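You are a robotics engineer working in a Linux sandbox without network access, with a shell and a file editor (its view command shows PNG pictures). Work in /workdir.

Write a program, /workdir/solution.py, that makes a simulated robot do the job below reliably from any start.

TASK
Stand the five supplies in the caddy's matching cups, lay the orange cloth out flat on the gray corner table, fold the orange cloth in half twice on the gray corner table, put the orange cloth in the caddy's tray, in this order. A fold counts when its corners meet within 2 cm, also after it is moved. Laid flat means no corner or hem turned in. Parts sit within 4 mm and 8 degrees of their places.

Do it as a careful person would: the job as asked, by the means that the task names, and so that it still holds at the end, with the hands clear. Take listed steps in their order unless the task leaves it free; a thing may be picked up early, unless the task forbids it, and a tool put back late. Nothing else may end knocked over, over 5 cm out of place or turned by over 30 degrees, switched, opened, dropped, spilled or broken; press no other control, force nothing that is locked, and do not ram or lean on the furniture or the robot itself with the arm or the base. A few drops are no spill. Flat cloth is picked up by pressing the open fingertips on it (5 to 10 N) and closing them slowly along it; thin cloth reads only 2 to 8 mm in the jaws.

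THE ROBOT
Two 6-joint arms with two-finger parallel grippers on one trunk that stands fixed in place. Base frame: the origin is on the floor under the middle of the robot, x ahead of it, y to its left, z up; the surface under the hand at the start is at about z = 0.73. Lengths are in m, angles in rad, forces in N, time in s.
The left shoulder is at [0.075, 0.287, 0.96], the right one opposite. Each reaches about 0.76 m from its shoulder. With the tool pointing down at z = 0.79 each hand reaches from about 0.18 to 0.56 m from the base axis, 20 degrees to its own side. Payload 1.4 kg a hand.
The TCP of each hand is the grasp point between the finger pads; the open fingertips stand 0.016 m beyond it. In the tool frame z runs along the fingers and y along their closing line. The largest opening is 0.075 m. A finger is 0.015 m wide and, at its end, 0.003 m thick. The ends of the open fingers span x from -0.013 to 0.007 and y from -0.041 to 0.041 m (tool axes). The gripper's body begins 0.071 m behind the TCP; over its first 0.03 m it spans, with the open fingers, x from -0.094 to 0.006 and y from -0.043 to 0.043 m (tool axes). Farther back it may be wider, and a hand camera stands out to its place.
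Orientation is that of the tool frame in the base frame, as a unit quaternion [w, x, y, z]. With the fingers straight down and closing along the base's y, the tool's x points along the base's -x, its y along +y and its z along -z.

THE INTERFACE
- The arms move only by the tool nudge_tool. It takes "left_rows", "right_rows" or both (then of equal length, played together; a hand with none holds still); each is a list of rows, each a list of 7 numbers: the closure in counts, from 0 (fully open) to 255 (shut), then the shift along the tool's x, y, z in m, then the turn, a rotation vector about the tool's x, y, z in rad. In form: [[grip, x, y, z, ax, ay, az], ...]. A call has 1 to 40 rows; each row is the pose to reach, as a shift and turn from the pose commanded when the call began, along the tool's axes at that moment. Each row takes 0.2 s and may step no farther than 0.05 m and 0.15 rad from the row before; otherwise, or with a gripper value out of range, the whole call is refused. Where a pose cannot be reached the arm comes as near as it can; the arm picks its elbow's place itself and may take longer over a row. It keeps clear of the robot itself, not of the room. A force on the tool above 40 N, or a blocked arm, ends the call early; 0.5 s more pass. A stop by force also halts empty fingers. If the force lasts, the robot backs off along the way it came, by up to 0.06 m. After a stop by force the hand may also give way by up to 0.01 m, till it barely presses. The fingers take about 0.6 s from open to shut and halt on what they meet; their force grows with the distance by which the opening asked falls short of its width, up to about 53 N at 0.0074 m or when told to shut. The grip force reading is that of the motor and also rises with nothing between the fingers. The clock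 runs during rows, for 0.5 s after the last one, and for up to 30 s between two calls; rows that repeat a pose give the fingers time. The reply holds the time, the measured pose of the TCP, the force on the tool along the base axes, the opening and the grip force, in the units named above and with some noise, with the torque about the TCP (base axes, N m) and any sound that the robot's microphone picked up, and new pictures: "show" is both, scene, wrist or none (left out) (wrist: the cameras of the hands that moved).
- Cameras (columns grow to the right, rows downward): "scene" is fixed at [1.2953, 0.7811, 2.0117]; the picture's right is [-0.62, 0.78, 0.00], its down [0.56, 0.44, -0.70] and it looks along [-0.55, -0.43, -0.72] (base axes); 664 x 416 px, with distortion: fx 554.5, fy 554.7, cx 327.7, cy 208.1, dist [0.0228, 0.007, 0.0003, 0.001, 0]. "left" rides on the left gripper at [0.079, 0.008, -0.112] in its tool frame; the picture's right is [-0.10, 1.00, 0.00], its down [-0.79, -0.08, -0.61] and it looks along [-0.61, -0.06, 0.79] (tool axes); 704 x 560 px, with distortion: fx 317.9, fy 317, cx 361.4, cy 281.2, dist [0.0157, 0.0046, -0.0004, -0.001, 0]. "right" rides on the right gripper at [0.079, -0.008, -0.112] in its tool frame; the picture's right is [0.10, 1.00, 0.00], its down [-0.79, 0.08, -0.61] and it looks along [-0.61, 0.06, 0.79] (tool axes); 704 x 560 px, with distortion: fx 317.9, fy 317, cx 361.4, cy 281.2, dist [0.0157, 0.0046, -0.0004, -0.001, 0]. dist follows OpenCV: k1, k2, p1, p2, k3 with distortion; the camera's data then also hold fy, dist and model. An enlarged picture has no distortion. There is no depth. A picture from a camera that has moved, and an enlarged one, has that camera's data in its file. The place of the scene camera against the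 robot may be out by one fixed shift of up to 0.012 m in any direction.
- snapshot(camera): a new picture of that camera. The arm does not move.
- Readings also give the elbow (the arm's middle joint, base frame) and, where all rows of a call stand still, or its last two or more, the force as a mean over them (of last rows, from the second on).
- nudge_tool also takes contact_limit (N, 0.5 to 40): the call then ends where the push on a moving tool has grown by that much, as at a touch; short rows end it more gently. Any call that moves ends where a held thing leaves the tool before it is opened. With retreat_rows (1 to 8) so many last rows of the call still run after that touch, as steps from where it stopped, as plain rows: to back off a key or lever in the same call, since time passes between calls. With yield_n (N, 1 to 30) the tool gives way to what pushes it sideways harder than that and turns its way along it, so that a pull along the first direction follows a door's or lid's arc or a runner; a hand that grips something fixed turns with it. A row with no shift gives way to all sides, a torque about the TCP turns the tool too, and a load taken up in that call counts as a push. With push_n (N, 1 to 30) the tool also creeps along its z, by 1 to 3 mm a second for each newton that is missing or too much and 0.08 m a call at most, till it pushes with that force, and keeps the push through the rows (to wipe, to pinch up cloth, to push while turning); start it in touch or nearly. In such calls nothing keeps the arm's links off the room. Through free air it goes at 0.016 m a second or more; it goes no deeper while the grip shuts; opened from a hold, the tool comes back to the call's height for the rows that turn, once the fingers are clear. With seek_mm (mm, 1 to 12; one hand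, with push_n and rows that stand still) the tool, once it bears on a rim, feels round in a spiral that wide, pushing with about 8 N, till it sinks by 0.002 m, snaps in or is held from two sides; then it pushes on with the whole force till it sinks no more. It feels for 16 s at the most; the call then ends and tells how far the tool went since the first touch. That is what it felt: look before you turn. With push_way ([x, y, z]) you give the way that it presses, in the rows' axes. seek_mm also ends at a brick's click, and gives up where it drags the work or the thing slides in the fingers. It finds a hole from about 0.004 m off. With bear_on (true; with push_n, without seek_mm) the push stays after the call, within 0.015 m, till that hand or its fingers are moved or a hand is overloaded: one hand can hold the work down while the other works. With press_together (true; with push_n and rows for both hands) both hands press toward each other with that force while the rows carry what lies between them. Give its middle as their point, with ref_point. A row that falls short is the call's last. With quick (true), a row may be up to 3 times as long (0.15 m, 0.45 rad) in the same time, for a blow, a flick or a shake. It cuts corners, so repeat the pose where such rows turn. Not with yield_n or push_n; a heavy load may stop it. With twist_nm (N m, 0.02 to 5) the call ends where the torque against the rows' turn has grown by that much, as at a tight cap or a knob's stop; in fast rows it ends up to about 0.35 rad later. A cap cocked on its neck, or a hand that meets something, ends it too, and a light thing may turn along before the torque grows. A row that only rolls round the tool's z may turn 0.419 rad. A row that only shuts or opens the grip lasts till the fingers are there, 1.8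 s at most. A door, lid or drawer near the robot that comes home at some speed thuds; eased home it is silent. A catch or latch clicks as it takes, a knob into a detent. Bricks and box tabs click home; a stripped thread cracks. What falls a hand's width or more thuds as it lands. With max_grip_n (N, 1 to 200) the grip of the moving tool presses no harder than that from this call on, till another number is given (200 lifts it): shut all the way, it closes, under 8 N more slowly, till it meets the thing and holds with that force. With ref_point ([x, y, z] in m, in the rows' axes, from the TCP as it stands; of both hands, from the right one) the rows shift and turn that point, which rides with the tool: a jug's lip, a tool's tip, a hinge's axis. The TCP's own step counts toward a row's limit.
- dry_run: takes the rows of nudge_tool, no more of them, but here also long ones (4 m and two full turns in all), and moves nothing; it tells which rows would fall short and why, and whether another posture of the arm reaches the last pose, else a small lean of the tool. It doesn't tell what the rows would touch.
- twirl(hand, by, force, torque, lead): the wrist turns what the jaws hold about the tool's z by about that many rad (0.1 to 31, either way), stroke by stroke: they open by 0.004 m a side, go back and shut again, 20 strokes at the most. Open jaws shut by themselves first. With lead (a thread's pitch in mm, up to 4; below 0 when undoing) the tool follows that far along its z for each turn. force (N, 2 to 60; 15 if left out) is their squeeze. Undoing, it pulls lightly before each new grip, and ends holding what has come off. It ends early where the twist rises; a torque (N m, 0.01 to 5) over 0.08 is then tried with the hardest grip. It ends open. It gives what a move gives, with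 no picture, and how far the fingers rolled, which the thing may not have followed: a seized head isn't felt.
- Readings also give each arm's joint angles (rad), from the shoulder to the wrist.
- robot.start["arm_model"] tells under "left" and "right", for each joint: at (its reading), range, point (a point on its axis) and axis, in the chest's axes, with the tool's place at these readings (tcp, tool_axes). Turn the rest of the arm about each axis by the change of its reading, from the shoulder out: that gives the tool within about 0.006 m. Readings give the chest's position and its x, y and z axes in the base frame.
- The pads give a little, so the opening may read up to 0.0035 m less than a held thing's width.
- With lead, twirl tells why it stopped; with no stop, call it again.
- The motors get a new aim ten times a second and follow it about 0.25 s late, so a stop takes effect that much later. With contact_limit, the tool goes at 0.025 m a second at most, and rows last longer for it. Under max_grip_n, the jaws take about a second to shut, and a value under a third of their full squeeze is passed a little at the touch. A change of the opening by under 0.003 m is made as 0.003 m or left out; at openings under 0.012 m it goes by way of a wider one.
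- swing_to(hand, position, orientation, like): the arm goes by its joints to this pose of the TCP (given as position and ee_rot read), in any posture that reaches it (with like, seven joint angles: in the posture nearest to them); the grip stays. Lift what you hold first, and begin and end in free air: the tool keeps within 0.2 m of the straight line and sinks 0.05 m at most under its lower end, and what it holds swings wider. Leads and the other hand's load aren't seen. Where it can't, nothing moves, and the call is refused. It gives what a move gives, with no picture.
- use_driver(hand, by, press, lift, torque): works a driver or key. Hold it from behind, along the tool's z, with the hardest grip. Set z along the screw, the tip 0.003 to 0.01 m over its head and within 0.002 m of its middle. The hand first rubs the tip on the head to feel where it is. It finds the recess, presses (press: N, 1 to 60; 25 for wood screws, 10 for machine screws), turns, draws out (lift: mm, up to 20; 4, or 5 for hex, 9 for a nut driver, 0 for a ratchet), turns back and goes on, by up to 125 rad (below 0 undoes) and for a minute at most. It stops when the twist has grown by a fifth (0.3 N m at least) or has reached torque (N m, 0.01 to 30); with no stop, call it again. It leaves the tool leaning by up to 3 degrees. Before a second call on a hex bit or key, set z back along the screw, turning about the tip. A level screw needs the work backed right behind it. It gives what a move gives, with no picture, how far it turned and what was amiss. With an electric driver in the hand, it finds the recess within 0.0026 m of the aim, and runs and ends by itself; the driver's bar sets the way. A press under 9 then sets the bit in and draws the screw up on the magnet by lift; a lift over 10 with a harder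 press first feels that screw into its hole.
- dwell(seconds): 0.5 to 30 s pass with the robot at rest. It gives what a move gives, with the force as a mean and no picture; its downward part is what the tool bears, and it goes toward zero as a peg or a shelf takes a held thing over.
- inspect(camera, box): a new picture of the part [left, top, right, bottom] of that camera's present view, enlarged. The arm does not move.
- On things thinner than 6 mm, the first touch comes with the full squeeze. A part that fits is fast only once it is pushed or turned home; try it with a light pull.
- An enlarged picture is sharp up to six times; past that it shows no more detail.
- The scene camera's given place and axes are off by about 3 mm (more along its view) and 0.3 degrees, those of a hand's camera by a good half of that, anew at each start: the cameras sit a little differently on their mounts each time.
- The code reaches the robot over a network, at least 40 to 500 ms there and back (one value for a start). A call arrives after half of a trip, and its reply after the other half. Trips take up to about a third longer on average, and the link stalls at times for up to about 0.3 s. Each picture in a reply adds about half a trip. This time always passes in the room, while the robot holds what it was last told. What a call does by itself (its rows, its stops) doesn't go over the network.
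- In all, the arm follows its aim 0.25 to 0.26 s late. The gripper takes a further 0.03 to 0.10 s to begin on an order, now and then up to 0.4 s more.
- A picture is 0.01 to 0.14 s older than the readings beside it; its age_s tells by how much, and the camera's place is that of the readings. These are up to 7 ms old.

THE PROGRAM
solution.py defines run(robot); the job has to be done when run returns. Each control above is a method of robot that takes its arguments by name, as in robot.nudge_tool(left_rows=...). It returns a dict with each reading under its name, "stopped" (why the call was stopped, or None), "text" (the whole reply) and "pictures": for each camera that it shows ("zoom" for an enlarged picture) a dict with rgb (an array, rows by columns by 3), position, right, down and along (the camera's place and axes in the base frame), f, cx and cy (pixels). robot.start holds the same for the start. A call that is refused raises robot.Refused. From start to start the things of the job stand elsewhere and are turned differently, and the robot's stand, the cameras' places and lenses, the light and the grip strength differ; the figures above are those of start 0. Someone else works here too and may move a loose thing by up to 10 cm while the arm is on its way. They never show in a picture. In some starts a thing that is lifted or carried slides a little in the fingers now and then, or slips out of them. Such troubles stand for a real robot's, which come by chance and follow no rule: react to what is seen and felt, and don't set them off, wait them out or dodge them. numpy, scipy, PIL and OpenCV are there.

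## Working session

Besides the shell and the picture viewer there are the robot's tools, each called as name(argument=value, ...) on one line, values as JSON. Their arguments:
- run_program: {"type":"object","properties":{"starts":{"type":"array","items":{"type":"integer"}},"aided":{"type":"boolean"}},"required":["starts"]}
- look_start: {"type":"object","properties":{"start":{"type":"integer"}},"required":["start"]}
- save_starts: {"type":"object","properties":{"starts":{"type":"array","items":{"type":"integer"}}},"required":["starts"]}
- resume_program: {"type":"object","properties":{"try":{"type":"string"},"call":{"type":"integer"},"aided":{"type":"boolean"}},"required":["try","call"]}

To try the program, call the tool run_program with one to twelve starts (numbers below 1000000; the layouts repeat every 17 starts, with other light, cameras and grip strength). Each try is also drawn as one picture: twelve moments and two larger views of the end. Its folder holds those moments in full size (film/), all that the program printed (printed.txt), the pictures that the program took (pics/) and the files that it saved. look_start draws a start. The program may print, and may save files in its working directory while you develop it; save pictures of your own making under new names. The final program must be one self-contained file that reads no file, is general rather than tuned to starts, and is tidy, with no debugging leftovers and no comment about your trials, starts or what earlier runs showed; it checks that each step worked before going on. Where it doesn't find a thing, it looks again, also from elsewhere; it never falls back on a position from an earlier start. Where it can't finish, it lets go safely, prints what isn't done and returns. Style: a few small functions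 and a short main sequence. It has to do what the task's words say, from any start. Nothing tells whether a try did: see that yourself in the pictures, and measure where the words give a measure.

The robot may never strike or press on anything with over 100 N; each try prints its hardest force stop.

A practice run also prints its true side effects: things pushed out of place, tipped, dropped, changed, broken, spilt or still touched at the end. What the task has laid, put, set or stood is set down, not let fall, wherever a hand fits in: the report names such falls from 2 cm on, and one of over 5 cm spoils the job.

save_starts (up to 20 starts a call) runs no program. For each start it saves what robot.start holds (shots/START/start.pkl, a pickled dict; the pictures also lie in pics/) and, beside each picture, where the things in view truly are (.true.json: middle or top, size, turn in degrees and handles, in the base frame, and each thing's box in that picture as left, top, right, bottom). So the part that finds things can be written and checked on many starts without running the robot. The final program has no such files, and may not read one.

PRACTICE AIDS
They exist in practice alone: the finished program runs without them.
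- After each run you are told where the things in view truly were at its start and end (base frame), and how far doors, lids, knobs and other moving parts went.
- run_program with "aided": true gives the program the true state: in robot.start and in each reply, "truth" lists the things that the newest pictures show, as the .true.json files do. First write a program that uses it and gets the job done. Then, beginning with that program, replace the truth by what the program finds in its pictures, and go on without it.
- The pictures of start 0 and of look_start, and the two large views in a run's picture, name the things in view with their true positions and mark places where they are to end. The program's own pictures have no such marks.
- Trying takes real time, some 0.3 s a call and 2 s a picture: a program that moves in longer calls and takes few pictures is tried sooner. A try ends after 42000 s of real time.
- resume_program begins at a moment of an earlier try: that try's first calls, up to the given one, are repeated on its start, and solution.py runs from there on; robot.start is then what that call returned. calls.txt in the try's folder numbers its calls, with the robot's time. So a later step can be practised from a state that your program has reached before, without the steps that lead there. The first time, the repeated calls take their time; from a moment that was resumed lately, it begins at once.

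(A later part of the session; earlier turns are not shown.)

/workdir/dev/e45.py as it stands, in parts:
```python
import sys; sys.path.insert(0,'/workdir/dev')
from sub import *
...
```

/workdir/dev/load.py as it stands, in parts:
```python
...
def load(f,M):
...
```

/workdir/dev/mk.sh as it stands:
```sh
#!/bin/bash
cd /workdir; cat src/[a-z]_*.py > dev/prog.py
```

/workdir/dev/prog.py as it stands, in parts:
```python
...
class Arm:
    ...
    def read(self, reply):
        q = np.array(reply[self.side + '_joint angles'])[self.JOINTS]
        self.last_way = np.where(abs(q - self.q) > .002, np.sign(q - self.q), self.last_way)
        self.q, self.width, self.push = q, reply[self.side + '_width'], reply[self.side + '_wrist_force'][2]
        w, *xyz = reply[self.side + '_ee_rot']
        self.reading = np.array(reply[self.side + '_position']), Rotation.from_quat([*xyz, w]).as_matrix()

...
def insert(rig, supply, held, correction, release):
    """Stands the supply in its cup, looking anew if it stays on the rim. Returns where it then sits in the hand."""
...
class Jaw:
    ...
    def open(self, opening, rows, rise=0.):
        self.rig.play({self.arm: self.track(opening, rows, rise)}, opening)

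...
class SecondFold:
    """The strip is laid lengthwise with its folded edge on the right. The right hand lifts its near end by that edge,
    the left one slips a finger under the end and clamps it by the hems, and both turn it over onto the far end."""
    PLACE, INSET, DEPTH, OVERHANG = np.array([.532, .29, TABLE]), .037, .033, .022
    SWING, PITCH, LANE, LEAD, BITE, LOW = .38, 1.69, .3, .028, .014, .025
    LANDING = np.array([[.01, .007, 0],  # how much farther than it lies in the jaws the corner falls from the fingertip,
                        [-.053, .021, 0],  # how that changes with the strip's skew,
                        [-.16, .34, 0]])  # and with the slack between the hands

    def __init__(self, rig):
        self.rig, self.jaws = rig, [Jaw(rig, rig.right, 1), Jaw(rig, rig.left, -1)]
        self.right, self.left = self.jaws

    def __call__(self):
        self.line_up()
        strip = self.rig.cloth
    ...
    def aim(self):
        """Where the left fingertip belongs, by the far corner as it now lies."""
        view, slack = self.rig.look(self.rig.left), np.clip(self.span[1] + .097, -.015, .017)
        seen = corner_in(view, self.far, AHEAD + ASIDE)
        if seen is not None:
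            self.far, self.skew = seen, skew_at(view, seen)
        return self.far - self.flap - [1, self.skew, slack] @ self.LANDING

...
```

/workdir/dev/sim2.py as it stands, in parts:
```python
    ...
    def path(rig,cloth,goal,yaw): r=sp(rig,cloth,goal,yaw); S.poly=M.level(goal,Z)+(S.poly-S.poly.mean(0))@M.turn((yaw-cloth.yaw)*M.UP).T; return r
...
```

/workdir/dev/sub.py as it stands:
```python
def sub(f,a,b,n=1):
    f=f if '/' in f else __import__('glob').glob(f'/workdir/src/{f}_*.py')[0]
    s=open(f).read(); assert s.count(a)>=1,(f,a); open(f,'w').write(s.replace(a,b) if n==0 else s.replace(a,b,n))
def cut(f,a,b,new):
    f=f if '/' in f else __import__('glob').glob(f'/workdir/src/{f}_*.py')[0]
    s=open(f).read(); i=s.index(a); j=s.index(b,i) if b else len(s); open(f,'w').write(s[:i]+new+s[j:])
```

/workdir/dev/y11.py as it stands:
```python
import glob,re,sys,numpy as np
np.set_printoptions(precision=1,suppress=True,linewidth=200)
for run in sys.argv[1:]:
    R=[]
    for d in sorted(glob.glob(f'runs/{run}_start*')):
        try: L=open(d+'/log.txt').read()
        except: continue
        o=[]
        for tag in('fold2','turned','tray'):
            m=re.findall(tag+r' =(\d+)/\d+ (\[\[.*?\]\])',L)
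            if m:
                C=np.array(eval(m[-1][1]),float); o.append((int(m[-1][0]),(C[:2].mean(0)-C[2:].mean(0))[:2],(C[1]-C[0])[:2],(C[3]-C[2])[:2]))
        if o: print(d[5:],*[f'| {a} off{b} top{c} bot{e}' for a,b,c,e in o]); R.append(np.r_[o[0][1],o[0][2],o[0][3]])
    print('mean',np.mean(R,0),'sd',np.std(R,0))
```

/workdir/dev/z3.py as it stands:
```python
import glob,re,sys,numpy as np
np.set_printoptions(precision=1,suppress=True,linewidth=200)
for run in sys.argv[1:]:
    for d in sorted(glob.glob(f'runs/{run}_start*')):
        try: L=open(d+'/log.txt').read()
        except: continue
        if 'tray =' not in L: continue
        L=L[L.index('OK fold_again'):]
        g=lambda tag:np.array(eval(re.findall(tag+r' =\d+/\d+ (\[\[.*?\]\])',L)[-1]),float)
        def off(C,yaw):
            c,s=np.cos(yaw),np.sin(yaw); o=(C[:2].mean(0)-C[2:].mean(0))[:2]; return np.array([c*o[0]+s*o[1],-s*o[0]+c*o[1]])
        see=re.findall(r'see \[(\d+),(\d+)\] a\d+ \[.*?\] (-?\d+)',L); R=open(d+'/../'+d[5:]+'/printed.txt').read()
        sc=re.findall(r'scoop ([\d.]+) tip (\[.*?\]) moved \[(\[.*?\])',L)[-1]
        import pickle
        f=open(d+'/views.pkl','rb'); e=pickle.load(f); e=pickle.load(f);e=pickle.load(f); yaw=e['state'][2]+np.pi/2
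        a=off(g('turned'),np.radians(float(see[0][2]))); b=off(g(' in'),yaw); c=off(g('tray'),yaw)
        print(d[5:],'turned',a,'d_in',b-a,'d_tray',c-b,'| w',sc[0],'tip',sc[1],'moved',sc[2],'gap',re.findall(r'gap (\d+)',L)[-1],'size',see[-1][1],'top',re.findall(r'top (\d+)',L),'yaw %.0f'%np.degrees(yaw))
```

run_program(starts=[638,642,643,629,644,645,646,647,648,649,650,651], aided=true)

```text
start 638: the program ran to its end; ended at 440 s after 263 calls; force stops 0; side effects: none; picture: runs/045_start638/film.png
truly, at the start (base frame, m): green caddy middle [0.37, -0.129, 0.742], turned -68.0 degrees; alcohol bottle middle [0.528, -0.44, 0.748], turned -96.0 degrees; glue stick middle [0.202, -0.548, 0.772], turned -51.0 degrees; grease jar middle [0.289, -0.539, 0.756], turned -14.0 degrees; needle tube middle [0.337, -0.444, 0.773], turned -87.0 degrees; oil bottle middle [0.419, -0.56, 0.765], turned -41.0 degrees; orange cloth middle [0.549, 0.335, 0.73], its own corners [[0.386, 0.485, 0.731], [0.4, 0.183, 0.731], [0.704, 0.192, 0.731], [0.672, 0.476, 0.689]], 100% lying open; gray corner table top [0.456, -0.156, 0.73], turned -90.0 degrees; caddy's tray top [0.337, -0.143, 0.734], turned -68.0 degrees; supplies board middle [0.337, -0.444, 0.736], turned -87.0 degrees; teal t-shirt middle [0.529, -0.661, 0.772], its own corners (two of the hem, then the upper outer ends) [[0.434, -0.671, 0.732], [0.55, -0.648, 0.731], [0.434, -0.735, 0.74], [0.452, -0.597, 0.733]], the middle of its top edge [0.613, -0.713, 0.74], 11% lying open
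truly, at the end (base frame, m): green caddy middle [0.37, -0.129, 0.742], turned -68.0 degrees; alcohol bottle middle [0.528, -0.44, 0.748], turned -96.0 degrees; glue stick middle [0.202, -0.548, 0.772], turned -51.0 degrees; grease jar middle [0.289, -0.539, 0.756], turned -14.0 degrees; needle tube middle [0.337, -0.444, 0.773], turned -87.0 degrees; oil bottle middle [0.419, -0.56, 0.765], turned -41.0 degrees; orange cloth middle [0.335, -0.137, 0.739], its own corners [[0.237, -0.095, 0.738], [0.249, -0.09, 0.735], [0.245, -0.087, 0.736], [0.248, -0.094, 0.738]], 27% lying open; gray corner table top [0.456, -0.156, 0.73], turned -90.0 degrees; caddy's tray top [0.337, -0.143, 0.734], turned -68.0 degrees; supplies board middle [0.337, -0.444, 0.736], turned -87.0 degrees; teal t-shirt middle [0.529, -0.661, 0.772], its own corners (two of the hem, then the upper outer ends) [[0.434, -0.671, 0.732], [0.55, -0.648, 0.731], [0.434, -0.735, 0.74], [0.452, -0.597, 0.733]], the middle of its top edge [0.613, -0.713, 0.74], 11% lying open
Done.

start 642: the program ran to its end; ended at 391 s after 257 calls; force stops 0; side effects: none; picture: runs/045_start642/film.png
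truly, at the start (base frame, m): green caddy middle [0.367, -0.285, 0.742], turned -89.0 degrees; alcohol bottle middle [0.394, -0.625, 0.777], turned 161.0 degrees; glue stick middle [0.289, -0.628, 0.772], turned 164.0 degrees; grease jar middle [0.463, -0.501, 0.758], turned -62.0 degrees; needle tube middle [0.348, -0.511, 0.773], turned -95.0 degrees; oil bottle middle [0.492, -0.6, 0.74], turned 85.0 degrees; orange cloth middle [0.539, 0.247, 0.731], its own corners [[0.405, 0.424, 0.731], [0.364, 0.125, 0.731], [0.664, 0.077, 0.731], [0.705, 0.376, 0.723]], 100% lying open; gray corner table top [0.456, -0.226, 0.73], turned -90.0 degrees; caddy's tray top [0.332, -0.285, 0.734], turned -89.0 degrees; supplies board middle [0.348, -0.511, 0.736], turned -95.0 degrees; teal t-shirt middle [0.529, -0.731, 0.772], its own corners (two of the hem, then the upper outer ends) [[0.434, -0.741, 0.732], [0.55, -0.719, 0.731], [0.434, -0.806, 0.74], [0.452, -0.668, 0.733]], the middle of its top edge [0.613, -0.784, 0.74], 11% lying open
truly, at the end (base frame, m): green caddy middle [0.367, -0.285, 0.742], turned -89.0 degrees; alcohol bottle middle [0.394, -0.625, 0.777], turned 161.0 degrees; glue stick middle [0.289, -0.628, 0.772], turned 164.0 degrees; grease jar middle [0.463, -0.501, 0.758], turned -62.0 degrees; needle tube middle [0.348, -0.511, 0.773], turned -95.0 degrees; oil bottle middle [0.492, -0.6, 0.74], turned 85.0 degrees; orange cloth middle [0.329, -0.289, 0.739], its own corners [[0.252, -0.215, 0.736], [0.269, -0.213, 0.735], [0.268, -0.21, 0.736], [0.267, -0.209, 0.738]], 28% lying open; gray corner table top [0.456, -0.226, 0.73], turned -90.0 degrees; caddy's tray top [0.332, -0.285, 0.734], turned -89.0 degrees; supplies board middle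 [0.348, -0.511, 0.736], turned -95.0 degrees
Done.

start 643: the program ran to its end; ended at 430 s after 265 calls; force stops 0; side effects: none; picture: runs/045_start643/film.png
truly, at the start (base frame, m): green caddy middle [0.348, -0.216, 0.742], turned -102.0 degrees; alcohol bottle middle [0.397, -0.555, 0.783], turned 135.0 degrees; glue stick middle [0.427, -0.509, 0.772], turned 154.0 degrees; grease jar middle [0.197, -0.587, 0.756], turned -108.0 degrees; needle tube middle [0.29, -0.491, 0.773], turned -90.0 degrees; oil bottle middle [0.288, -0.569, 0.771], turned -17.0 degrees; orange cloth middle [0.537, 0.281, 0.73], its own corners [[0.375, 0.432, 0.731], [0.387, 0.13, 0.731], [0.69, 0.136, 0.731], [0.66, 0.419, 0.685]], 100% lying open; gray corner table top [0.42, -0.191, 0.73], turned -90.0 degrees; caddy's tray top [0.313, -0.209, 0.734], turned -102.0 degrees; supplies board middle [0.29, -0.491, 0.736], turned -90.0 degrees; teal t-shirt middle [0.493, -0.696, 0.772], its own corners (two of the hem, then the upper outer ends) [[0.398, -0.706, 0.732], [0.515, -0.683, 0.731], [0.399, -0.77, 0.74], [0.417, -0.633, 0.733]], the middle of its top edge [0.577, -0.749, 0.74], 11% lying open
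truly, at the end (base frame, m): green caddy middle [0.348, -0.216, 0.742], turned -102.0 degrees; alcohol bottle middle [0.397, -0.555, 0.783], turned 135.0 degrees; glue stick middle [0.427, -0.509, 0.772], turned 154.0 degrees; grease jar middle [0.197, -0.587, 0.756], turned -108.0 degrees; needle tube middle [0.29, -0.491, 0.773], turned -90.0 degrees; oil bottle middle [0.288, -0.569, 0.771], turned -17.0 degrees; orange cloth middle [0.305, -0.209, 0.74], its own corners [[0.245, -0.121, 0.737], [0.252, -0.128, 0.735], [0.248, -0.129, 0.736], [0.257, -0.126, 0.738]], 26% lying open; gray corner table top [0.42, -0.191, 0.73], turned -90.0 degrees; caddy's tray top [0.313, -0.209, 0.734], turned -102.0 degrees; supplies board middle [0.29, -0.491, 0.736], turned -90.0 degrees; teal t-shirt middle [0.493, -0.696, 0.772], its own corners (two of the hem, then the upper outer ends) [[0.398, -0.706, 0.732], [0.515, -0.683, 0.731], [0.399, -0.77, 0.74], [0.417, -0.633, 0.733]], the middle of its top edge [0.577, -0.749, 0.74], 11% lying open
Done.

start 629: the program ran to its end; ended at 381 s after 257 calls; force stops 0; side effects: none; picture: runs/045_start629/film.png
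truly, at the start (base frame, m): green caddy middle [0.383, -0.144, 0.742], turned -97.0 degrees; alcohol bottle middle [0.412, -0.538, 0.748], turned -1.0 degrees; glue stick middle [0.354, -0.466, 0.778], turned -104.0 degrees; grease jar middle [0.279, -0.436, 0.758], turned -84.0 degrees; needle tube middle [0.349, -0.388, 0.773], turned -84.0 degrees; oil bottle middle [0.42, -0.341, 0.771], turned -84.0 degrees; orange cloth middle [0.554, 0.382, 0.731], its own corners [[0.41, 0.551, 0.731], [0.387, 0.249, 0.731], [0.689, 0.22, 0.731], [0.709, 0.519, 0.714]], 100% lying open; gray corner table top [0.456, -0.085, 0.73], turned -90.0 degrees; caddy's tray top [0.348, -0.14, 0.734], turned -97.0 degrees; supplies board middle [0.349, -0.388, 0.736], turned -84.0 degrees; teal t-shirt middle [0.529, -0.59, 0.772], its own corners (two of the hem, then the upper outer ends) [[0.434, -0.6, 0.732], [0.55, -0.577, 0.731], [0.434, -0.664, 0.74], [0.452, -0.527, 0.733]], the middle of its top edge [0.613, -0.642, 0.74], 11% lying open
truly, at the end (base frame, m): green caddy middle [0.383, -0.144, 0.742], turned -97.0 degrees; alcohol bottle middle [0.412, -0.538, 0.748], turned -1.0 degrees; glue stick middle [0.354, -0.466, 0.778], turned -104.0 degrees; grease jar middle [0.279, -0.436, 0.758], turned -84.0 degrees; needle tube middle [0.349, -0.388, 0.773], turned -84.0 degrees; oil bottle middle [0.42, -0.341, 0.771], turned -84.0 degrees; orange cloth middle [0.347, -0.132, 0.738], its own corners [[0.278, -0.048, 0.736], [0.299, -0.05, 0.735], [0.3, -0.048, 0.736], [0.289, -0.047, 0.736]], 28% lying open; gray corner table top [0.456, -0.085, 0.73], turned -90.0 degrees; caddy's tray top [0.348, -0.14, 0.734], turned -97.0 degrees; supplies board middle [0.349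, -0.388, 0.736], turned -84.0 degrees; teal t-shirt middle [0.529, -0.59, 0.772], its own corners (two of the hem, then the upper outer ends) [[0.434, -0.6, 0.732], [0.55, -0.577, 0.731], [0.434, -0.664, 0.74], [0.452, -0.527, 0.733]], the middle of its top edge [0.613, -0.642, 0.74], 11% lying open
Done.

start 644: the program ran to its end; ended at 433 s after 261 calls; force stops 0; side effects: none; picture: runs/045_start644/film.png
truly, at the start (base frame, m): green caddy middle [0.416, -0.181, 0.742], turned -91.0 degrees; alcohol bottle middle [0.561, -0.471, 0.748], turned -87.0 degrees; glue stick middle [0.414, -0.514, 0.772], turned -124.0 degrees; grease jar middle [0.304, -0.504, 0.756], turned 171.0 degrees; needle tube middle [0.376, -0.409, 0.773], turned -89.0 degrees; oil bottle middle [0.489, -0.403, 0.771], turned -82.0 degrees; orange cloth middle [0.515, 0.392, 0.731], its own corners [[0.349, 0.539, 0.731], [0.368, 0.237, 0.731], [0.671, 0.25, 0.731], [0.652, 0.551, 0.733]], 100% lying open; gray corner table top [0.491, -0.12, 0.73], turned -90.0 degrees; caddy's tray top [0.381, -0.181, 0.734], turned -91.0 degrees; supplies board middle [0.376, -0.409, 0.736], turned -89.0 degrees; teal t-shirt middle [0.564, -0.625, 0.772], its own corners (two of the hem, then the upper outer ends) [[0.469, -0.635, 0.732], [0.586, -0.613, 0.731], [0.47, -0.699, 0.74], [0.488, -0.562, 0.733]], the middle of its top edge [0.648, -0.678, 0.74], 11% lying open
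truly, at the end (base frame, m): green caddy middle [0.416, -0.181, 0.742], turned -91.0 degrees; alcohol bottle middle [0.561, -0.471, 0.748], turned -87.0 degrees; glue stick middle [0.414, -0.514, 0.772], turned -124.0 degrees; grease jar middle [0.304, -0.504, 0.756], turned 171.0 degrees; needle tube middle [0.376, -0.409, 0.773], turned -89.0 degrees; oil bottle middle [0.489, -0.403, 0.771], turned -82.0 degrees; orange cloth middle [0.383, -0.184, 0.739], its own corners [[0.31, -0.108, 0.736], [0.323, -0.108, 0.735], [0.321, -0.102, 0.736], [0.322, -0.108, 0.738]], 27% lying open; gray corner table top [0.491, -0.12, 0.73], turned -90.0 degrees; caddy's tray top [0.381, -0.181, 0.734], turned -91.0 degrees; supplies board middle [0.376, -0.409, 0.736], turned -89.0 degrees; teal t-shirt middle [0.564, -0.625, 0.772], its own corners (two of the hem, then the upper outer ends) [[0.469, -0.635, 0.732], [0.586, -0.613, 0.731], [0.47, -0.699, 0.74], [0.488, -0.562, 0.733]], the middle of its top edge [0.648, -0.678, 0.74], 11% lying open
Done.

start 645: the program ran to its end; ended at 423 s after 255 calls; force stops 0; side effects: none; picture: runs/045_start645/film.png
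truly, at the start (base frame, m): green caddy middle [0.476, -0.137, 0.742], turned -84.0 degrees; alcohol bottle middle [0.445, -0.456, 0.783], turned 175.0 degrees; glue stick middle [0.274, -0.489, 0.772], turned -22.0 degrees; grease jar middle [0.353, -0.423, 0.758], turned -90.0 degrees; needle tube middle [0.428, -0.384, 0.773], turned -90.0 degrees; oil bottle middle [0.53, -0.358, 0.771], turned -135.0 degrees; orange cloth middle [0.539, 0.402, 0.731], its own corners [[0.35, 0.516, 0.731], [0.422, 0.223, 0.731], [0.718, 0.291, 0.731], [0.645, 0.584, 0.733]], 100% lying open; gray corner table top [0.526, -0.085, 0.73], turned -90.0 degrees; caddy's tray top [0.441, -0.14, 0.734], turned -84.0 degrees; supplies board middle [0.428, -0.384, 0.736], turned -90.0 degrees; teal t-shirt middle [0.6, -0.59, 0.772], its own corners (two of the hem, then the upper outer ends) [[0.504, -0.6, 0.732], [0.621, -0.577, 0.731], [0.505, -0.664, 0.74], [0.523, -0.527, 0.733]], the middle of its top edge [0.683, -0.642, 0.74], 11% lying open
truly, at the end (base frame, m): green caddy middle [0.476, -0.137, 0.742], turned -84.0 degrees; alcohol bottle middle [0.445, -0.456, 0.783], turned 175.0 degrees; glue stick middle [0.274, -0.489, 0.772], turned -22.0 degrees; grease jar middle [0.353, -0.423, 0.758], turned -90.0 degrees; needle tube middle [0.428, -0.384, 0.773], turned -90.0 degrees; oil bottle middle [0.53, -0.358, 0.771], turned -135.0 degrees; orange cloth middle [0.447, -0.143, 0.738], its own corners [[0.367, -0.076, 0.736], [0.376, -0.074, 0.735], [0.374, -0.069, 0.736], [0.38, -0.074, 0.738]], 28% lying open; gray corner table top [0.526, -0.085, 0.73], turned -90.0 degrees; caddy's tray top [0.441, -0.141, 0.734], turned -84.0 degrees; supplies board middle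 [0.428, -0.384, 0.736], turned -90.0 degrees; teal t-shirt middle [0.6, -0.59, 0.772], its own corners (two of the hem, then the upper outer ends) [[0.504, -0.6, 0.732], [0.621, -0.577, 0.731], [0.505, -0.664, 0.74], [0.523, -0.527, 0.733]], the middle of its top edge [0.683, -0.642, 0.74], 11% lying open
Done.

start 646: the program ran to its end; ended at 453 s after 260 calls; force stops 0; side effects: none; picture: runs/045_start646/film.png
truly, at the start (base frame, m): green caddy middle [0.383, -0.144, 0.742], turned -97.0 degrees; alcohol bottle middle [0.412, -0.538, 0.748], turned -1.0 degrees; glue stick middle [0.354, -0.466, 0.778], turned -104.0 degrees; grease jar middle [0.279, -0.436, 0.758], turned -84.0 degrees; needle tube middle [0.349, -0.388, 0.773], turned -84.0 degrees; oil bottle middle [0.42, -0.341, 0.771], turned -84.0 degrees; orange cloth middle [0.554, 0.382, 0.731], its own corners [[0.41, 0.551, 0.731], [0.387, 0.249, 0.731], [0.689, 0.22, 0.731], [0.709, 0.519, 0.714]], 100% lying open; gray corner table top [0.456, -0.085, 0.73], turned -90.0 degrees; caddy's tray top [0.348, -0.14, 0.734], turned -97.0 degrees; supplies board middle [0.349, -0.388, 0.736], turned -84.0 degrees; teal t-shirt middle [0.529, -0.59, 0.772], its own corners (two of the hem, then the upper outer ends) [[0.434, -0.6, 0.732], [0.55, -0.577, 0.731], [0.434, -0.664, 0.74], [0.452, -0.527, 0.733]], the middle of its top edge [0.613, -0.642, 0.74], 11% lying open
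truly, at the end (base frame, m): green caddy middle [0.383, -0.144, 0.742], turned -97.0 degrees; alcohol bottle middle [0.412, -0.538, 0.748], turned -1.0 degrees; glue stick middle [0.354, -0.466, 0.778], turned -104.0 degrees; grease jar middle [0.279, -0.436, 0.758], turned -84.0 degrees; needle tube middle [0.349, -0.388, 0.773], turned -84.0 degrees; oil bottle middle [0.42, -0.341, 0.771], turned -84.0 degrees; orange cloth middle [0.338, -0.137, 0.739], its own corners [[0.266, -0.057, 0.736], [0.281, -0.057, 0.735], [0.28, -0.058, 0.736], [0.278, -0.057, 0.737]], 26% lying open; gray corner table top [0.456, -0.085, 0.73], turned -90.0 degrees; caddy's tray top [0.348, -0.14, 0.734], turned -97.0 degrees; supplies board middle [0.349, -0.388, 0.736], turned -84.0 degrees; teal t-shirt middle [0.529, -0.59, 0.772], its own corners (two of the hem, then the upper outer ends) [[0.434, -0.6, 0.732], [0.55, -0.577, 0.731], [0.434, -0.664, 0.74], [0.452, -0.527, 0.733]], the middle of its top edge [0.613, -0.642, 0.74], 11% lying open
Done.

start 647: the program ran to its end; ended at 425 s after 250 calls; force stops 0; side effects: none; picture: runs/045_start647/film.png
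truly, at the start (base frame, m): green caddy middle [0.437, -0.204, 0.742], turned -76.0 degrees; alcohol bottle middle [0.362, -0.483, 0.783], turned -87.0 degrees; glue stick middle [0.363, -0.407, 0.778], turned -93.0 degrees; grease jar middle [0.413, -0.549, 0.756], turned -146.0 degrees; needle tube middle [0.436, -0.451, 0.773], turned -93.0 degrees; oil bottle middle [0.513, -0.415, 0.771], turned -93.0 degrees; orange cloth middle [0.563, 0.342, 0.731], its own corners [[0.365, 0.441, 0.731], [0.461, 0.155, 0.731], [0.751, 0.246, 0.731], [0.655, 0.532, 0.733]], 100% lying open; gray corner table top [0.526, -0.156, 0.73], turned -90.0 degrees; caddy's tray top [0.403, -0.212, 0.734], turned -76.0 degrees; supplies board middle [0.436, -0.451, 0.736], turned -93.0 degrees
truly, at the end (base frame, m): green caddy middle [0.437, -0.204, 0.742], turned -76.0 degrees; alcohol bottle middle [0.362, -0.483, 0.783], turned -87.0 degrees; glue stick middle [0.363, -0.407, 0.778], turned -93.0 degrees; grease jar middle [0.413, -0.549, 0.756], turned -146.0 degrees; needle tube middle [0.436, -0.451, 0.773], turned -93.0 degrees; oil bottle middle [0.513, -0.415, 0.771], turned -93.0 degrees; orange cloth middle [0.406, -0.213, 0.739], its own corners [[0.314, -0.156, 0.736], [0.329, -0.154, 0.735], [0.326, -0.153, 0.736], [0.326, -0.154, 0.738]], 27% lying open; gray corner table top [0.526, -0.156, 0.73], turned -90.0 degrees; caddy's tray top [0.403, -0.212, 0.734], turned -76.0 degrees; supplies board middle [0.436, -0.451, 0.736], turned -93.0 degrees
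Done.

start 648: the program ran to its end; ended at 426 s after 262 calls; force stops 0; side effects: none; picture: runs/045_start648/film.png
truly, at the start (base frame, m): green caddy middle [0.367, -0.24, 0.742], turned -72.0 degrees; alcohol bottle middle [0.32, -0.617, 0.783], turned 25.0 degrees; glue stick middle [0.296, -0.568, 0.778], turned 34.0 degrees; grease jar middle [0.224, -0.615, 0.756], turned 144.0 degrees; needle tube middle [0.34, -0.543, 0.773], turned -102.0 degrees; oil bottle middle [0.422, -0.52, 0.771], turned -102.0 degrees; orange cloth middle [0.479, 0.28, 0.731], its own corners [[0.323, 0.438, 0.731], [0.322, 0.136, 0.731], [0.626, 0.129, 0.731], [0.626, 0.431, 0.733]], 100% lying open; gray corner table top [0.456, -0.226, 0.73], turned -90.0 degrees; caddy's tray top [0.333, -0.251, 0.734], turned -72.0 degrees; supplies board middle [0.34, -0.543, 0.736], turned -102.0 degrees; teal t-shirt middle [0.529, -0.731, 0.772], its own corners (two of the hem, then the upper outer ends) [[0.434, -0.741, 0.732], [0.55, -0.719, 0.731], [0.434, -0.806, 0.74], [0.452, -0.668, 0.733]], the middle of its top edge [0.613, -0.784, 0.74], 11% lying open
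truly, at the end (base frame, m): green caddy middle [0.367, -0.24, 0.742], turned -72.0 degrees; alcohol bottle middle [0.32, -0.617, 0.783], turned 25.0 degrees; glue stick middle [0.296, -0.568, 0.778], turned 34.0 degrees; grease jar middle [0.224, -0.615, 0.756], turned 144.0 degrees; needle tube middle [0.34, -0.543, 0.773], turned -102.0 degrees; oil bottle middle [0.422, -0.52, 0.771], turned -102.0 degrees; orange cloth middle [0.331, -0.249, 0.739], its own corners [[0.238, -0.201, 0.737], [0.246, -0.2, 0.735], [0.243, -0.194, 0.736], [0.248, -0.197, 0.738]], 27% lying open; gray corner table top [0.456, -0.226, 0.73], turned -90.0 degrees; caddy's tray top [0.333, -0.251, 0.734], turned -72.0 degrees; supplies board middle [0.34, -0.543, 0.736], turned -102.0 degrees
Done.

start 649: the program ran to its end; ended at 481 s after 264 calls; force stops 0; side effects: none; picture: runs/045_start649/film.png
truly, at the start (base frame, m): green caddy middle [0.33, -0.234, 0.742], turned -78.0 degrees; alcohol bottle middle [0.491, -0.486, 0.748], turned -91.0 degrees; glue stick middle [0.31, -0.553, 0.778], turned -151.0 degrees; grease jar middle [0.21, -0.584, 0.756], turned 16.0 degrees; needle tube middle [0.299, -0.495, 0.773], turned -94.0 degrees; oil bottle middle [0.336, -0.634, 0.74], turned -4.0 degrees; orange cloth middle [0.435, 0.264, 0.731], its own corners [[0.356, 0.471, 0.731], [0.233, 0.195, 0.731], [0.508, 0.066, 0.731], [0.63, 0.342, 0.733]], 100% lying open; gray corner table top [0.42, -0.191, 0.73], turned -90.0 degrees; caddy's tray top [0.296, -0.241, 0.734], turned -78.0 degrees; supplies board middle [0.299, -0.495, 0.736], turned -94.0 degrees; teal t-shirt middle [0.493, -0.696, 0.772], its own corners (two of the hem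, then the upper outer ends) [[0.398, -0.706, 0.732], [0.515, -0.683, 0.731], [0.399, -0.77, 0.74], [0.417, -0.633, 0.733]], the middle of its top edge [0.577, -0.749, 0.74], 11% lying open
truly, at the end (base frame, m): green caddy middle [0.33, -0.234, 0.742], turned -78.0 degrees; alcohol bottle middle [0.491, -0.486, 0.748], turned -91.0 degrees; glue stick middle [0.31, -0.553, 0.778], turned -151.0 degrees; grease jar middle [0.21, -0.584, 0.756], turned 16.0 degrees; needle tube middle [0.299, -0.495, 0.773], turned -94.0 degrees; oil bottle middle [0.336, -0.634, 0.74], turned -4.0 degrees; orange cloth middle [0.291, -0.245, 0.739], its own corners [[0.206, -0.186, 0.738], [0.206, -0.189, 0.735], [0.204, -0.185, 0.737], [0.22, -0.183, 0.738]], 27% lying open; gray corner table top [0.42, -0.191, 0.73], turned -90.0 degrees; caddy's tray top [0.296, -0.241, 0.734], turned -78.0 degrees; supplies board middle [0.299, -0.495, 0.736], turned -94.0 degrees; teal t-shirt middle [0.493, -0.696, 0.772], its own corners (two of the hem, then the upper outer ends) [[0.398, -0.706, 0.732], [0.515, -0.683, 0.731], [0.399, -0.77, 0.74], [0.417, -0.633, 0.733]], the middle of its top edge [0.577, -0.749, 0.74], 11% lying open
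Done.

start 650: the program ran to its end; ended at 411 s after 261 calls; force stops 0; side effects: none; picture: runs/045_start650/film.png
truly, at the start (base frame, m): green caddy middle [0.433, -0.077, 0.742], turned -71.0 degrees; alcohol bottle middle [0.362, -0.584, 0.748], turned 0.0 degrees; glue stick middle [0.442, -0.556, 0.743], turned -178.0 degrees; grease jar middle [0.257, -0.513, 0.758], turned 166.0 degrees; needle tube middle [0.36, -0.433, 0.773], turned -87.0 degrees; oil bottle middle [0.433, -0.389, 0.771], turned -87.0 degrees; orange cloth middle [0.574, 0.335, 0.731], its own corners [[0.425, 0.499, 0.731], [0.411, 0.197, 0.731], [0.714, 0.177, 0.731], [0.728, 0.479, 0.733]], 100% lying open; gray corner table top [0.491, -0.12, 0.73], turned -90.0 degrees; caddy's tray top [0.4, -0.088, 0.734], turned -71.0 degrees; supplies board middle [0.361, -0.433, 0.736], turned -87.0 degrees
truly, at the end (base frame, m): green caddy middle [0.433, -0.077, 0.742], turned -71.0 degrees; alcohol bottle middle [0.362, -0.584, 0.748], turned 0.0 degrees; glue stick middle [0.442, -0.556, 0.743], turned -178.0 degrees; grease jar middle [0.257, -0.513, 0.758], turned 166.0 degrees; needle tube middle [0.36, -0.433, 0.773], turned -87.0 degrees; oil bottle middle [0.433, -0.389, 0.771], turned -87.0 degrees; orange cloth middle [0.41, -0.091, 0.739], its own corners [[0.316, -0.043, 0.737], [0.325, -0.04, 0.735], [0.323, -0.038, 0.737], [0.328, -0.038, 0.738]], 27% lying open; gray corner table top [0.491, -0.12, 0.73], turned -90.0 degrees; caddy's tray top [0.4, -0.088, 0.734], turned -71.0 degrees; supplies board middle [0.361, -0.433, 0.736], turned -87.0 degrees; teal t-shirt middle [0.564, -0.625, 0.772], its own corners (two of the hem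, then the upper outer ends) [[0.469, -0.635, 0.732], [0.586, -0.613, 0.731], [0.47, -0.7, 0.74], [0.488, -0.562, 0.733]], the middle of its top edge [0.648, -0.678, 0.74], 11% lying open
Done.

start 651: the program ran to its end; ended at 393 s after 261 calls; force stops 0; side effects: none; picture: runs/045_start651/film.png
truly, at the start (base frame, m): green caddy middle [0.367, -0.172, 0.742], turned -87.0 degrees; alcohol bottle middle [0.51, -0.393, 0.748], turned -82.0 degrees; glue stick middle [0.253, -0.408, 0.778], turned -87.0 degrees; grease jar middle [0.258, -0.488, 0.758], turned -87.0 degrees; needle tube middle [0.33, -0.444, 0.773], turned -87.0 degrees; oil bottle middle [0.318, -0.507, 0.771], turned 61.0 degrees; orange cloth middle [0.467, 0.307, 0.731], its own corners [[0.262, 0.392, 0.731], [0.379, 0.113, 0.731], [0.661, 0.224, 0.731], [0.545, 0.503, 0.733]], 100% lying open; gray corner table top [0.456, -0.156, 0.73], turned -90.0 degrees; caddy's tray top [0.332, -0.174, 0.734], turned -87.0 degrees; supplies board middle [0.33, -0.444, 0.736], turned -87.0 degrees; teal t-shirt middle [0.529, -0.661, 0.772], its own corners (two of the hem, then the upper outer ends) [[0.434, -0.671, 0.732], [0.55, -0.648, 0.731], [0.434, -0.735, 0.74], [0.452, -0.597, 0.733]], the middle of its top edge [0.613, -0.713, 0.74], 11% lying open
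truly, at the end (base frame, m): green caddy middle [0.367, -0.172, 0.742], turned -87.0 degrees; alcohol bottle middle [0.51, -0.393, 0.748], turned -82.0 degrees; glue stick middle [0.253, -0.408, 0.778], turned -87.0 degrees; grease jar middle [0.258, -0.488, 0.758], turned -87.0 degrees; needle tube middle [0.33, -0.444, 0.773], turned -87.0 degrees; oil bottle middle [0.318, -0.507, 0.771], turned 61.0 degrees; orange cloth middle [0.343, -0.176, 0.739], its own corners [[0.264, -0.107, 0.737], [0.273, -0.108, 0.735], [0.27, -0.104, 0.737], [0.276, -0.103, 0.738]], 27% lying open; gray corner table top [0.456, -0.156, 0.73], turned -90.0 degrees; caddy's tray top [0.332, -0.174, 0.734], turned -87.0 degrees; supplies board middle [0.33, -0.444, 0.736], turned -87.0 degrees; teal t-shirt middle [0.529, -0.661, 0.772], its own corners (two of the hem, then the upper outer ends) [[0.434, -0.671, 0.732], [0.55, -0.648, 0.731], [0.434, -0.735, 0.74], [0.452, -0.597, 0.733]], the middle of its top edge [0.613, -0.713, 0.74], 11% lying open
Done.
```

```bash
cd /workdir; python dev/y11.py 045; python dev/z3.py 045; for d in runs/045_start*; do echo "$(basename $d) $(grep -h 'aim far' $d/log.txt | tail -1 | cut -c1-60) $(grep -h clamped $d/log.txt | awk '{print $7,$9}') $(grep -h 'scoop' $d/log.txt | awk '{printf "%s ",$3}') $(grep -c FAILED $d/log.txt)"; done
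```

```text
045_start629 | 18 off[-5.  8.] top[-7. 13.] bot[ 3. -1.] | 23 off[-15.   -2.5] top[-15.  -2.] bot[1. 1.] | 21 off[-16.5   1.5] top[-10.  -1.] bot[1. 2.]
045_start638 | 12 off[2. 0.] top[-4. 12.] bot[4. 2.] | 14 off[-2.5  1. ] top[-14.   0.] bot[-1.  4.] | 13 off[-4.5 -7. ] top[-11.  -1.] bot[-4.  3.]
045_start642 | 15 off[3.5 0. ] top[-6. 14.] bot[3. 2.] | 15 off[-5.  2.] top[-15.  -2.] bot[-1.  4.] | 17 off[-9.  -0.5] top[-15.  -6.] bot[-1.  3.]
045_start643 | 12 off[ 2.5 -6. ] top[-4. 11.] bot[3. 1.] | 14 off[4.5 0. ] top[-14.   0.] bot[1. 4.] | 13 off[1. 5.] top[-13.   5.] bot[-5. -1.]
045_start644 | 9 off[-3.5  1.5] top[-4.  9.] bot[3. 2.] | 12 off[-4.5 -3.5] top[-12.   0.] bot[-1.  5.] | 13 off[-6.  -3.5] top[-12.   0.] bot[-2.  7.]
045_start645 | 12 off[-1.5 -3. ] top[-4. 12.] bot[3. 2.] | 14 off[-1.5 -3.5] top[-15.   0.] bot[0. 5.] | 13 off[-1.5 -3.5] top[-13.  -2.] bot[-2.  5.]
045_start646 | 13 off[-0.5  3.5] top[-6. 13.] bot[1. 2.] | 14 off[-5.5  0.5] top[-14.  -1.] bot[-1.  2.] | 15 off[-8.5  0.5] top[-12.   0.] bot[-1. -1.]
045_start647 | 10 off[ 0. -1.] top[-2. 11.] bot[4. 3.] | 12 off[-1.5 -1. ] top[-12.   2.] bot[1. 4.] | 15 off[-7.5 -1.5] top[-12.  -2.] bot[-3.  1.]
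045_start648 | 9 off[-1.5 -1.5] top[-4.  9.] bot[5. 2.] | 12 off[-1.5 -2.5] top[-13.  -2.] bot[0. 5.] | 10 off[-1.5 -2. ] top[-10.  -4.] bot[-3.  6.]
045_start649 | 18 off[  4.5 -10.5] top[-6. 14.] bot[3. 1.] | 17 off[ 8.5 -2.5] top[-16.   2.] bot[1. 3.] | 16 off[8.  2.5] top[-14.  -3.] bot[-2.  4.]
045_start650 | 11 off[-1.5  0. ] top[-5. 10.] bot[2. 0.] | 15 off[-3.5 -2. ] top[-15.   0.] bot[0. 2.] | 13 off[-2.  -1.5] top[-12.  -5.] bot[-2.  2.]
045_start651 | 9 off[ 0.5 -1.5] top[-4.  9.] bot[3. 2.] | 13 off[ 0.  -1.5] top[-14.  -1.] bot[-2.  4.] | 12 off[-1.5  1. ] top[-12.  -5.] bot[-3.  5.]
mean [-0.  -0.9 -4.7 11.4  3.1  1.5] sd [2.7 4.4 1.3 1.8 1.  1. ]
045_start629 turned [-14.1  -5.8] d_in [-2.5  5.3] d_tray [0. 0.] | w 2.2 tip [-4,-11,27] moved [7,-26] gap 18 size 149 top ['20', '30', '26'] yaw -7
045_start638 turned [-2.7  0.3] d_in [-4.  -3.5] d_tray [-0.1 -1.6] | w 2.7 tip [-4,-12,25] moved [8,-29] gap 26 size 147 top ['26', '36', '30'] yaw 22
045_start642 turned [-5.3  0.7] d_in [-3.7 -1.1] d_tray [0. 0.] | w 3.2 tip [-3,-13,25] moved [9,-30] gap 24 size 148 top ['31', '45', '35'] yaw 1
045_start643 turned [4.4 1.1] d_in [-3.9  3.6] d_tray [-0.6  0.4] | w 2.5 tip [-4,-12,26] moved [7,-33] gap 26 size 146 top ['27', '47', '41'] yaw -13
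045_start644 turned [-3.6 -4.4] d_in [-2.4  1.9] d_tray [ 0. -1.] | w 2.0 tip [-4,-18,21] moved [7,-31] gap 26 size 149 top ['28', '39', '33'] yaw -0
045_start645 turned [-0.6 -3.8] d_in [-1.7  1. ] d_tray [ 0.4 -0.5] | w 2.9 tip [-4,-11,26] moved [6,-32] gap 22 size 150 top ['26', '37', '29'] yaw 6
045_start646 turned [-5.5 -0.6] d_in [-3. -0.] d_tray [0. 0.] | w 2.9 tip [-3,-11,26] moved [7,-25] gap 19 size 148 top ['32', '38', '29'] yaw -7
045_start647 turned [-1.2 -1.3] d_in [-5.7  2.5] d_tray [-0.7 -0.9] | w 2.6 tip [-4,-13,25] moved [5,-28] gap 20 size 148 top ['26', '34', '30'] yaw 14
045_start648 turned [-0.9 -2.8] d_in [-0.6  1.2] d_tray [-0.5  0.2] | w 2.3 tip [-4,-15,25] moved [7,-23] gap 16 size 148 top ['28', '36', '31'] yaw 18
045_start649 turned [ 8.9 -0.4] d_in [-0.6  0.8] d_tray [0.1 0.5] | w 3.1 tip [-5,-15,26] moved [8,-32] gap 24 size 147 top ['27', '27', '27'] yaw 11
045_start650 turned [-2.9 -2.8] d_in [0.9 1.4] d_tray [-0.3  0.6] | w 8.3 tip [-6,-16,20] moved [10,-31] gap 22 size 151 top ['31', '38', '28'] yaw 18
045_start651 turned [ 0.4 -1.4] d_in [-1.9  2. ] d_tray [0.  0.5] | w 2.9 tip [-4,-12,26] moved [9,-31] gap 24 size 148 top ['28', '45', '33'] yaw 2
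045_start629 272   aim far [466,337] skew 6 go [1,0] h 21 T [[7,28,17],[5 [33,21] [-3,-79,31] 2.5 2.2  0
045_start638 315   aim far [466,336] skew 8 go [0,-1] h 24 T [[16,26,19], [32,25] [-1,-97,24] 2.3 2.7  0
045_start642 280   aim far [458,333] skew 8 go [1,-1] h 24 T [[7,18,22],[ [33,21] [-3,-95,27] 2.6 3.2  0
045_start643 309   aim far [465,333] skew 10 go [1,-2] h 24 T [[16,34,17] [33,22] [-2,-93,24] 2.5 2.5  0
045_start644 311   aim far [468,334] skew 8 go [0,-2] h 22 T [[20,24,16], [33,22] [-2,-95,18] 2.4 2.0  0
045_start645 304   aim far [474,338] skew 8 go [1,-1] h 25 T [[14,22,19], [32,21] [-3,-94,19] 2.3 2.9  0
045_start646 326   aim far [463,336] skew 12 go [1,-2] h 23 T [[11,16,20] [32,24] [-3,-100,23] 2.5 2.9  0
045_start647 303   aim far [462,336] skew 12 go [3,-1] h 24 T [[8,4,22],[ [32,18] [-5,-107,26] 2.4 2.6  0
045_start648 307   aim far [472,330] skew 9 go [0,0] h 26 T [[21,23,16],[ [33,22] [-3,-103,20] 2.0 2.3  0
045_start649 344   aim far [466,335] skew 20 go [-1,-1] h 25 T [[10,19,14 [31,22] [-4,-91,24] 2.5 3.1  0
045_start650 295   aim far [469,352] skew 14 go [0,-2] h 25 T [[12,30,19] [33,25] [-4,-95,26] 2.5 8.3  0
045_start651 282   aim far [464,339] skew 9 go [0,-2] h 24 T [[7,25,19],[ [33,22] [-2,-100,27] 2.5 2.9  0
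```

```bash
cd /workdir; python dev/z13.py 042 043 044 045 | tail -12 | cut -c1-200; cat > dev/z17.py <<'E'
import pickle,numpy as np
np.set_printoptions(precision=2,suppress=True,linewidth=220)
R=pickle.load(open('dev/z13.pkl','rb'))
for r in R:
    sk=min(np.tan(np.radians(r['fs'][-1])),.35); sl=r['span'][1]+97
    used={'042':(1,5),'043':(1,5),'044':(-1,12)}.get(r['run'],np.array([10,7])+sk*np.array([-53,21])+np.clip(sl,-15,17)*np.array([-.16,.34]))
    r['need']=r['off']+r['go']+used; r['sk']=sk; r['sl']=sl; r['g']={'045':'044'}.get(r['run'],r['run'])
for use in(('042','043','044'),('043','044'),('044',)):
    Q=[r for r in R if r['g'] in use]; G=np.array([[r['g']==k for k in use] for r in Q],float); Y=np.array([r['need'] for r in Q])
    for keys in(['sk','sl'],['sk','sl','spz'],['sk','sl','fy'],['sk','sl','sk0'],['sk','sl','cy']):
        f=dict(sk=lambda r:r['sk'],sl=lambda r:r['sl'],spz=lambda r:r['span'][2]-24,fy=lambda r:r['flap'][1]-22,sk0=lambda r:np.radians(r['fs'][1]),cy=lambda r:r['cy']-4)
        X=np.c_[G,[[f[k](r) for k in keys] for r in Q]]; c=np.linalg.lstsq(X,Y,rcond=None)[0]; res=Y-X@c
        print(use,keys,'sd',np.sqrt((res**2).sum(0)/(len(Q)-X.shape[1])),'x',c[len(use)-1:,0],'y',c[len(use)-1:,1])
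for r in sorted(R,key=lambda r:r['sl']):
    if r['g']=='044': print(r['d'][5:],r['need'],'sk %.2f'%r['sk'],r['sl'],r['span'][2],r['flap'],r['shift'])
E
python dev/z17.py
```

```text
045_start629 clampyaw 2.0 span [ -3. -79.  31.] yaw 9.0 left [-2.  7.  7.  5.  3.  4.] far [9. 8. 8. 7. 6. 5.] shift [22.  8.] off [-5.  8.] go [1. 0.]
045_start638 clampyaw 5.0 span [ -1. -97.  24.] yaw 7.0 left [5. 6. 5. 6. 6. 6.] far [8. 7. 7. 8. 8. 8.] shift [22.  4.] off [2. 0.] go [ 0. -1.]
045_start642 clampyaw 7.0 span [ -3. -95.  27.] yaw 9.0 left [6. 6. 7. 7. 6. 6.] far [9. 8. 8. 8. 8. 8.] shift [29.  6.] off [4. 0.] go [ 1. -1.]
045_start643 clampyaw 6.0 span [ -2. -93.  24.] yaw 10.0 left [6. 6. 8. 9. 8. 8.] far [ 8.  8.  9. 10. 10.  9.] shift [28.  2.] off [ 2. -6.] go [ 1. -2.]
045_start644 clampyaw 5.0 span [ -2. -95.  18.] yaw 10.0 left [3. 3. 5. 7. 7. 6.] far [5. 5. 7. 8. 9. 9.] shift [20.  3.] off [-4.  2.] go [ 0. -2.]
045_start645 clampyaw 3.0 span [ -3. -94.  19.] yaw 7.0 left [5. 5. 6. 7. 6.] far [7. 6. 7. 8. 7.] shift [26.  5.] off [-2. -3.] go [ 1. -1.]
045_start646 clampyaw 4.0 span [  -3. -100.   23.] yaw 12.0 left [ 7.  7.  8. 10. 10. 10.] far [ 9.  9. 10. 12. 12. 12.] shift [18.  7.] off [-0.  3.] go [ 1. -2.]
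045_start647 clampyaw 3.0 span [  -5. -107.   26.] yaw 15.0 left [ 8.  7.  8. 10. 10.] far [10.  8. 10. 12. 12.] shift [28.  8.] off [ 0. -1.] go [ 3. -1.]
045_start648 clampyaw 4.0 span [  -3. -103.   20.] yaw 11.0 left [4. 4. 4. 7. 7. 7.] far [5. 5. 6. 9. 8. 9.] shift [20.  2.] off [-2. -2.] go [0. 0.]
045_start649 clampyaw 7.0 span [ -4. -91.  24.] yaw 20.0 left [ 4.  4.  9. 18. 18. 18.] far [ 5.  5.  9. 19. 20. 20.] shift [18.  4.] off [  4. -10.] go [-1. -1.]
045_start650 clampyaw 0.0 span [ -4. -95.  26.] yaw 15.0 left [ 2.  8.  9. 12. 12. 12.] far [10.  9. 11. 14. 14. 14.] shift [16.  6.] off [-2.  0.] go [ 0. -2.]
045_start651 clampyaw 1.0 span [  -2. -100.   27.] yaw 9.0 left [6. 7. 8. 7. 7. 7.] far [10.  9.  9.  9.  9.  9.] shift [26.  4.] off [ 0. -2.] go [ 0. -2.]
('042', '043', '044') ['sk', 'sl'] sd [2.56 4.02] x [ 11.04 -50.78  -0.19] y [ 5.16 12.88  0.35]
('042', '043', '044') ['sk', 'sl', 'spz'] sd [2.6  3.98] x [ 11.   -50.59  -0.19  -0.01] y [5.87 9.19 0.35 0.29]
('042', '043', '044') ['sk', 'sl', 'fy'] sd [2.59 4.06] x [ 11.03 -50.83  -0.19  -0.1 ] y [ 5.13 12.77  0.36 -0.2 ]
('042', '043', '044') ['sk', 'sl', 'sk0'] sd [2.57 3.84] x [ 11.93 -47.67  -0.19 -11.63] y [ 1.95  1.64  0.34 42.  ]
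('042', '043', '044') ['sk', 'sl', 'cy'] sd [2.33 4.  ] x [ 11.08 -50.62  -0.22   0.36] y [ 5.14 12.77  0.37 -0.25]
('043', '044') ['sk', 'sl'] sd [2.6  3.97] x [  9.43 -42.21  -0.17] y [ 7.64 -0.83  0.36]
('043', '044') ['sk', 'sl', 'spz'] sd [2.65 3.97] x [  9.39 -42.01  -0.17  -0.02] y [ 8.17 -3.27  0.33  0.24]
('043', '044') ['sk', 'sl', 'fy'] sd [2.65 4.05] x [  9.44 -42.28  -0.17  -0.04] y [ 7.65 -0.94  0.36 -0.06]
('043', '044') ['sk', 'sl', 'sk0'] sd [2.65 3.82] x [  9.83 -41.38  -0.17  -4.36] y [ 4.19 -8.03  0.34 38.15]
('043', '044') ['sk', 'sl', 'cy'] sd [1.97 3.9 ] x [  9.28 -40.78  -0.21   0.62] y [ 7.74 -1.72  0.38 -0.39]
('044',) ['sk', 'sl'] sd [2.9  3.95] x [  9.52 -41.71  -0.26] y [ 8.69 -7.84  0.48]
('044',) ['sk', 'sl', 'spz'] sd [2.99 4.01] x [  9.52 -41.48  -0.28   0.08] y [ 8.67 -7.14  0.44  0.23]
('044',) ['sk', 'sl', 'fy'] sd [2.87 4.05] x [  9.39 -41.24  -0.27  -0.42] y [ 8.78 -8.16  0.48  0.29]
('044',) ['sk', 'sl', 'sk0'] sd [2.96 3.93] x [  7.03 -41.93  -0.26  20.1 ] y [ 3.21 -8.32  0.48 44.16]
('044',) ['sk', 'sl', 'cy'] sd [2.36 3.8 ] x [  9.71 -42.51  -0.27   0.62] y [ 8.54 -7.18  0.48 -0.51]
045_start647 [3.23 6.11] sk 0.21 -10.0 26.0 [32. 18.] [27.5  8.5]
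045_start648 [1.4  6.65] sk 0.15 -6.0 20.0 [33. 22.] [20.   1.5]
045_start646 [-0.29 11.45] sk 0.21 -3.0 23.0 [32. 24.] [18.5  7. ]
045_start651 [2.72 5.75] sk 0.16 -3.0 27.0 [33. 22.] [26.5  4. ]
044_start642 [7. 1.] sk 0.14 0.0 25.0 [33. 20.] [28.5  1.5]
044_start643 [8.5 2. ] sk 0.14 0.0 23.0 [31. 22.] [31.5 -0.5]
045_start638 [4.74 8.88] sk 0.14 0.0 24.0 [32. 25.] [21.5  3.5]
044_start638 [0.5 8.5] sk 0.21 2.0 21.0 [33. 25.] [19.5  4.5]
045_start642 [6.82 9.59] sk 0.14 2.0 27.0 [33. 21.] [29.  6.]
045_start644 [-2.04 10.44] sk 0.16 2.0 18.0 [33. 22.] [19.5  3. ]
045_start650 [-4.67 10.77] sk 0.24 2.0 26.0 [33. 25.] [16.5  6.5]
045_start645 [2.24 6.71] sk 0.13 3.0 19.0 [32. 21.] [26.  5.]
044_start635 [2.5 7.5] sk 0.11 4.0 25.0 [34. 22.] [27.   0.5]
045_start643 [4.03 3.86] sk 0.17 4.0 24.0 [33. 22.] [27.5  1.5]
045_start649 [-6.01  5.39] sk 0.35 6.0 24.0 [31. 22.] [18.   4.5]
044_start629 [-5.   9.5] sk 0.29 7.0 26.0 [32. 21.] [18.5 12. ]
044_start640 [ 1.5 10.5] sk 0.23 7.0 20.0 [33. 19.] [23.5  5.5]
045_start629 [-1.73 22.77] sk 0.09 18.0 31.0 [33. 21.] [21.5  8.5]
```

```bash
cd /workdir; cp -r src dev/old/src045; cat > dev/e46.py <<'E'
import sys; sys.path.insert(0,'/workdir/dev')
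from sub import *
sub('g','[[.01, .007, 0],','[[.008, .0105, 0],')
sub('g','[-.053, .021, 0]','[-.044, .005, 0]')
sub('g','[-.16, .34, 0]','[-.22, .42, 0]')
sub('g','-.015, .017)','-.015, .02)')
E
python dev/e46.py; sh dev/mk.sh; cp dev/prog.py solution.py; python -c "import ast;ast.parse(open('solution.py').read())"; grep -n "truth\|pickle\|open(" solution.py; cat src/h_main.py
```

```text
123:    """One arm: its kinematics, its latest readings and how far these are from the truth."""
1371:    def open(self, opening, rows, rise=0.):
1606:        Jaw(rig, right, -1).open(.022, 3)
1614:        self.left.open(.06, 6, .008)
1653:        jaw.open(.04, 4)


# ---------------------------------------------------------------- the job

def find_caddy(rig):
    rig.set_fingers(rig.arms, 0)
    park(rig, *rig.arms)
    for arm in rig.arms:
        calibrate(rig, arm)
        park(rig, arm)


def run(robot):
    rig = Rig(robot)
    steps = [find_caddy, stand_supplies, lay_flat, fold_once, fold_again, put_in_tray]
    try:
        while steps:
            steps[0](rig)
            steps.pop(0)
        park(rig, *rig.arms)
    except (Failed, robot.Refused) as trouble:
        print('Stopped:', trouble)
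        with contextlib.suppress(robot.Refused):
            set_free(rig)
    undone = [f'stand the {s.name} in its cup' for s in rig.supplies if not s.done] + [step.__name__.replace('_', ' ') for step in steps]
    print('Not done: ' + ', '.join(undone) if undone else 'Done.')
```

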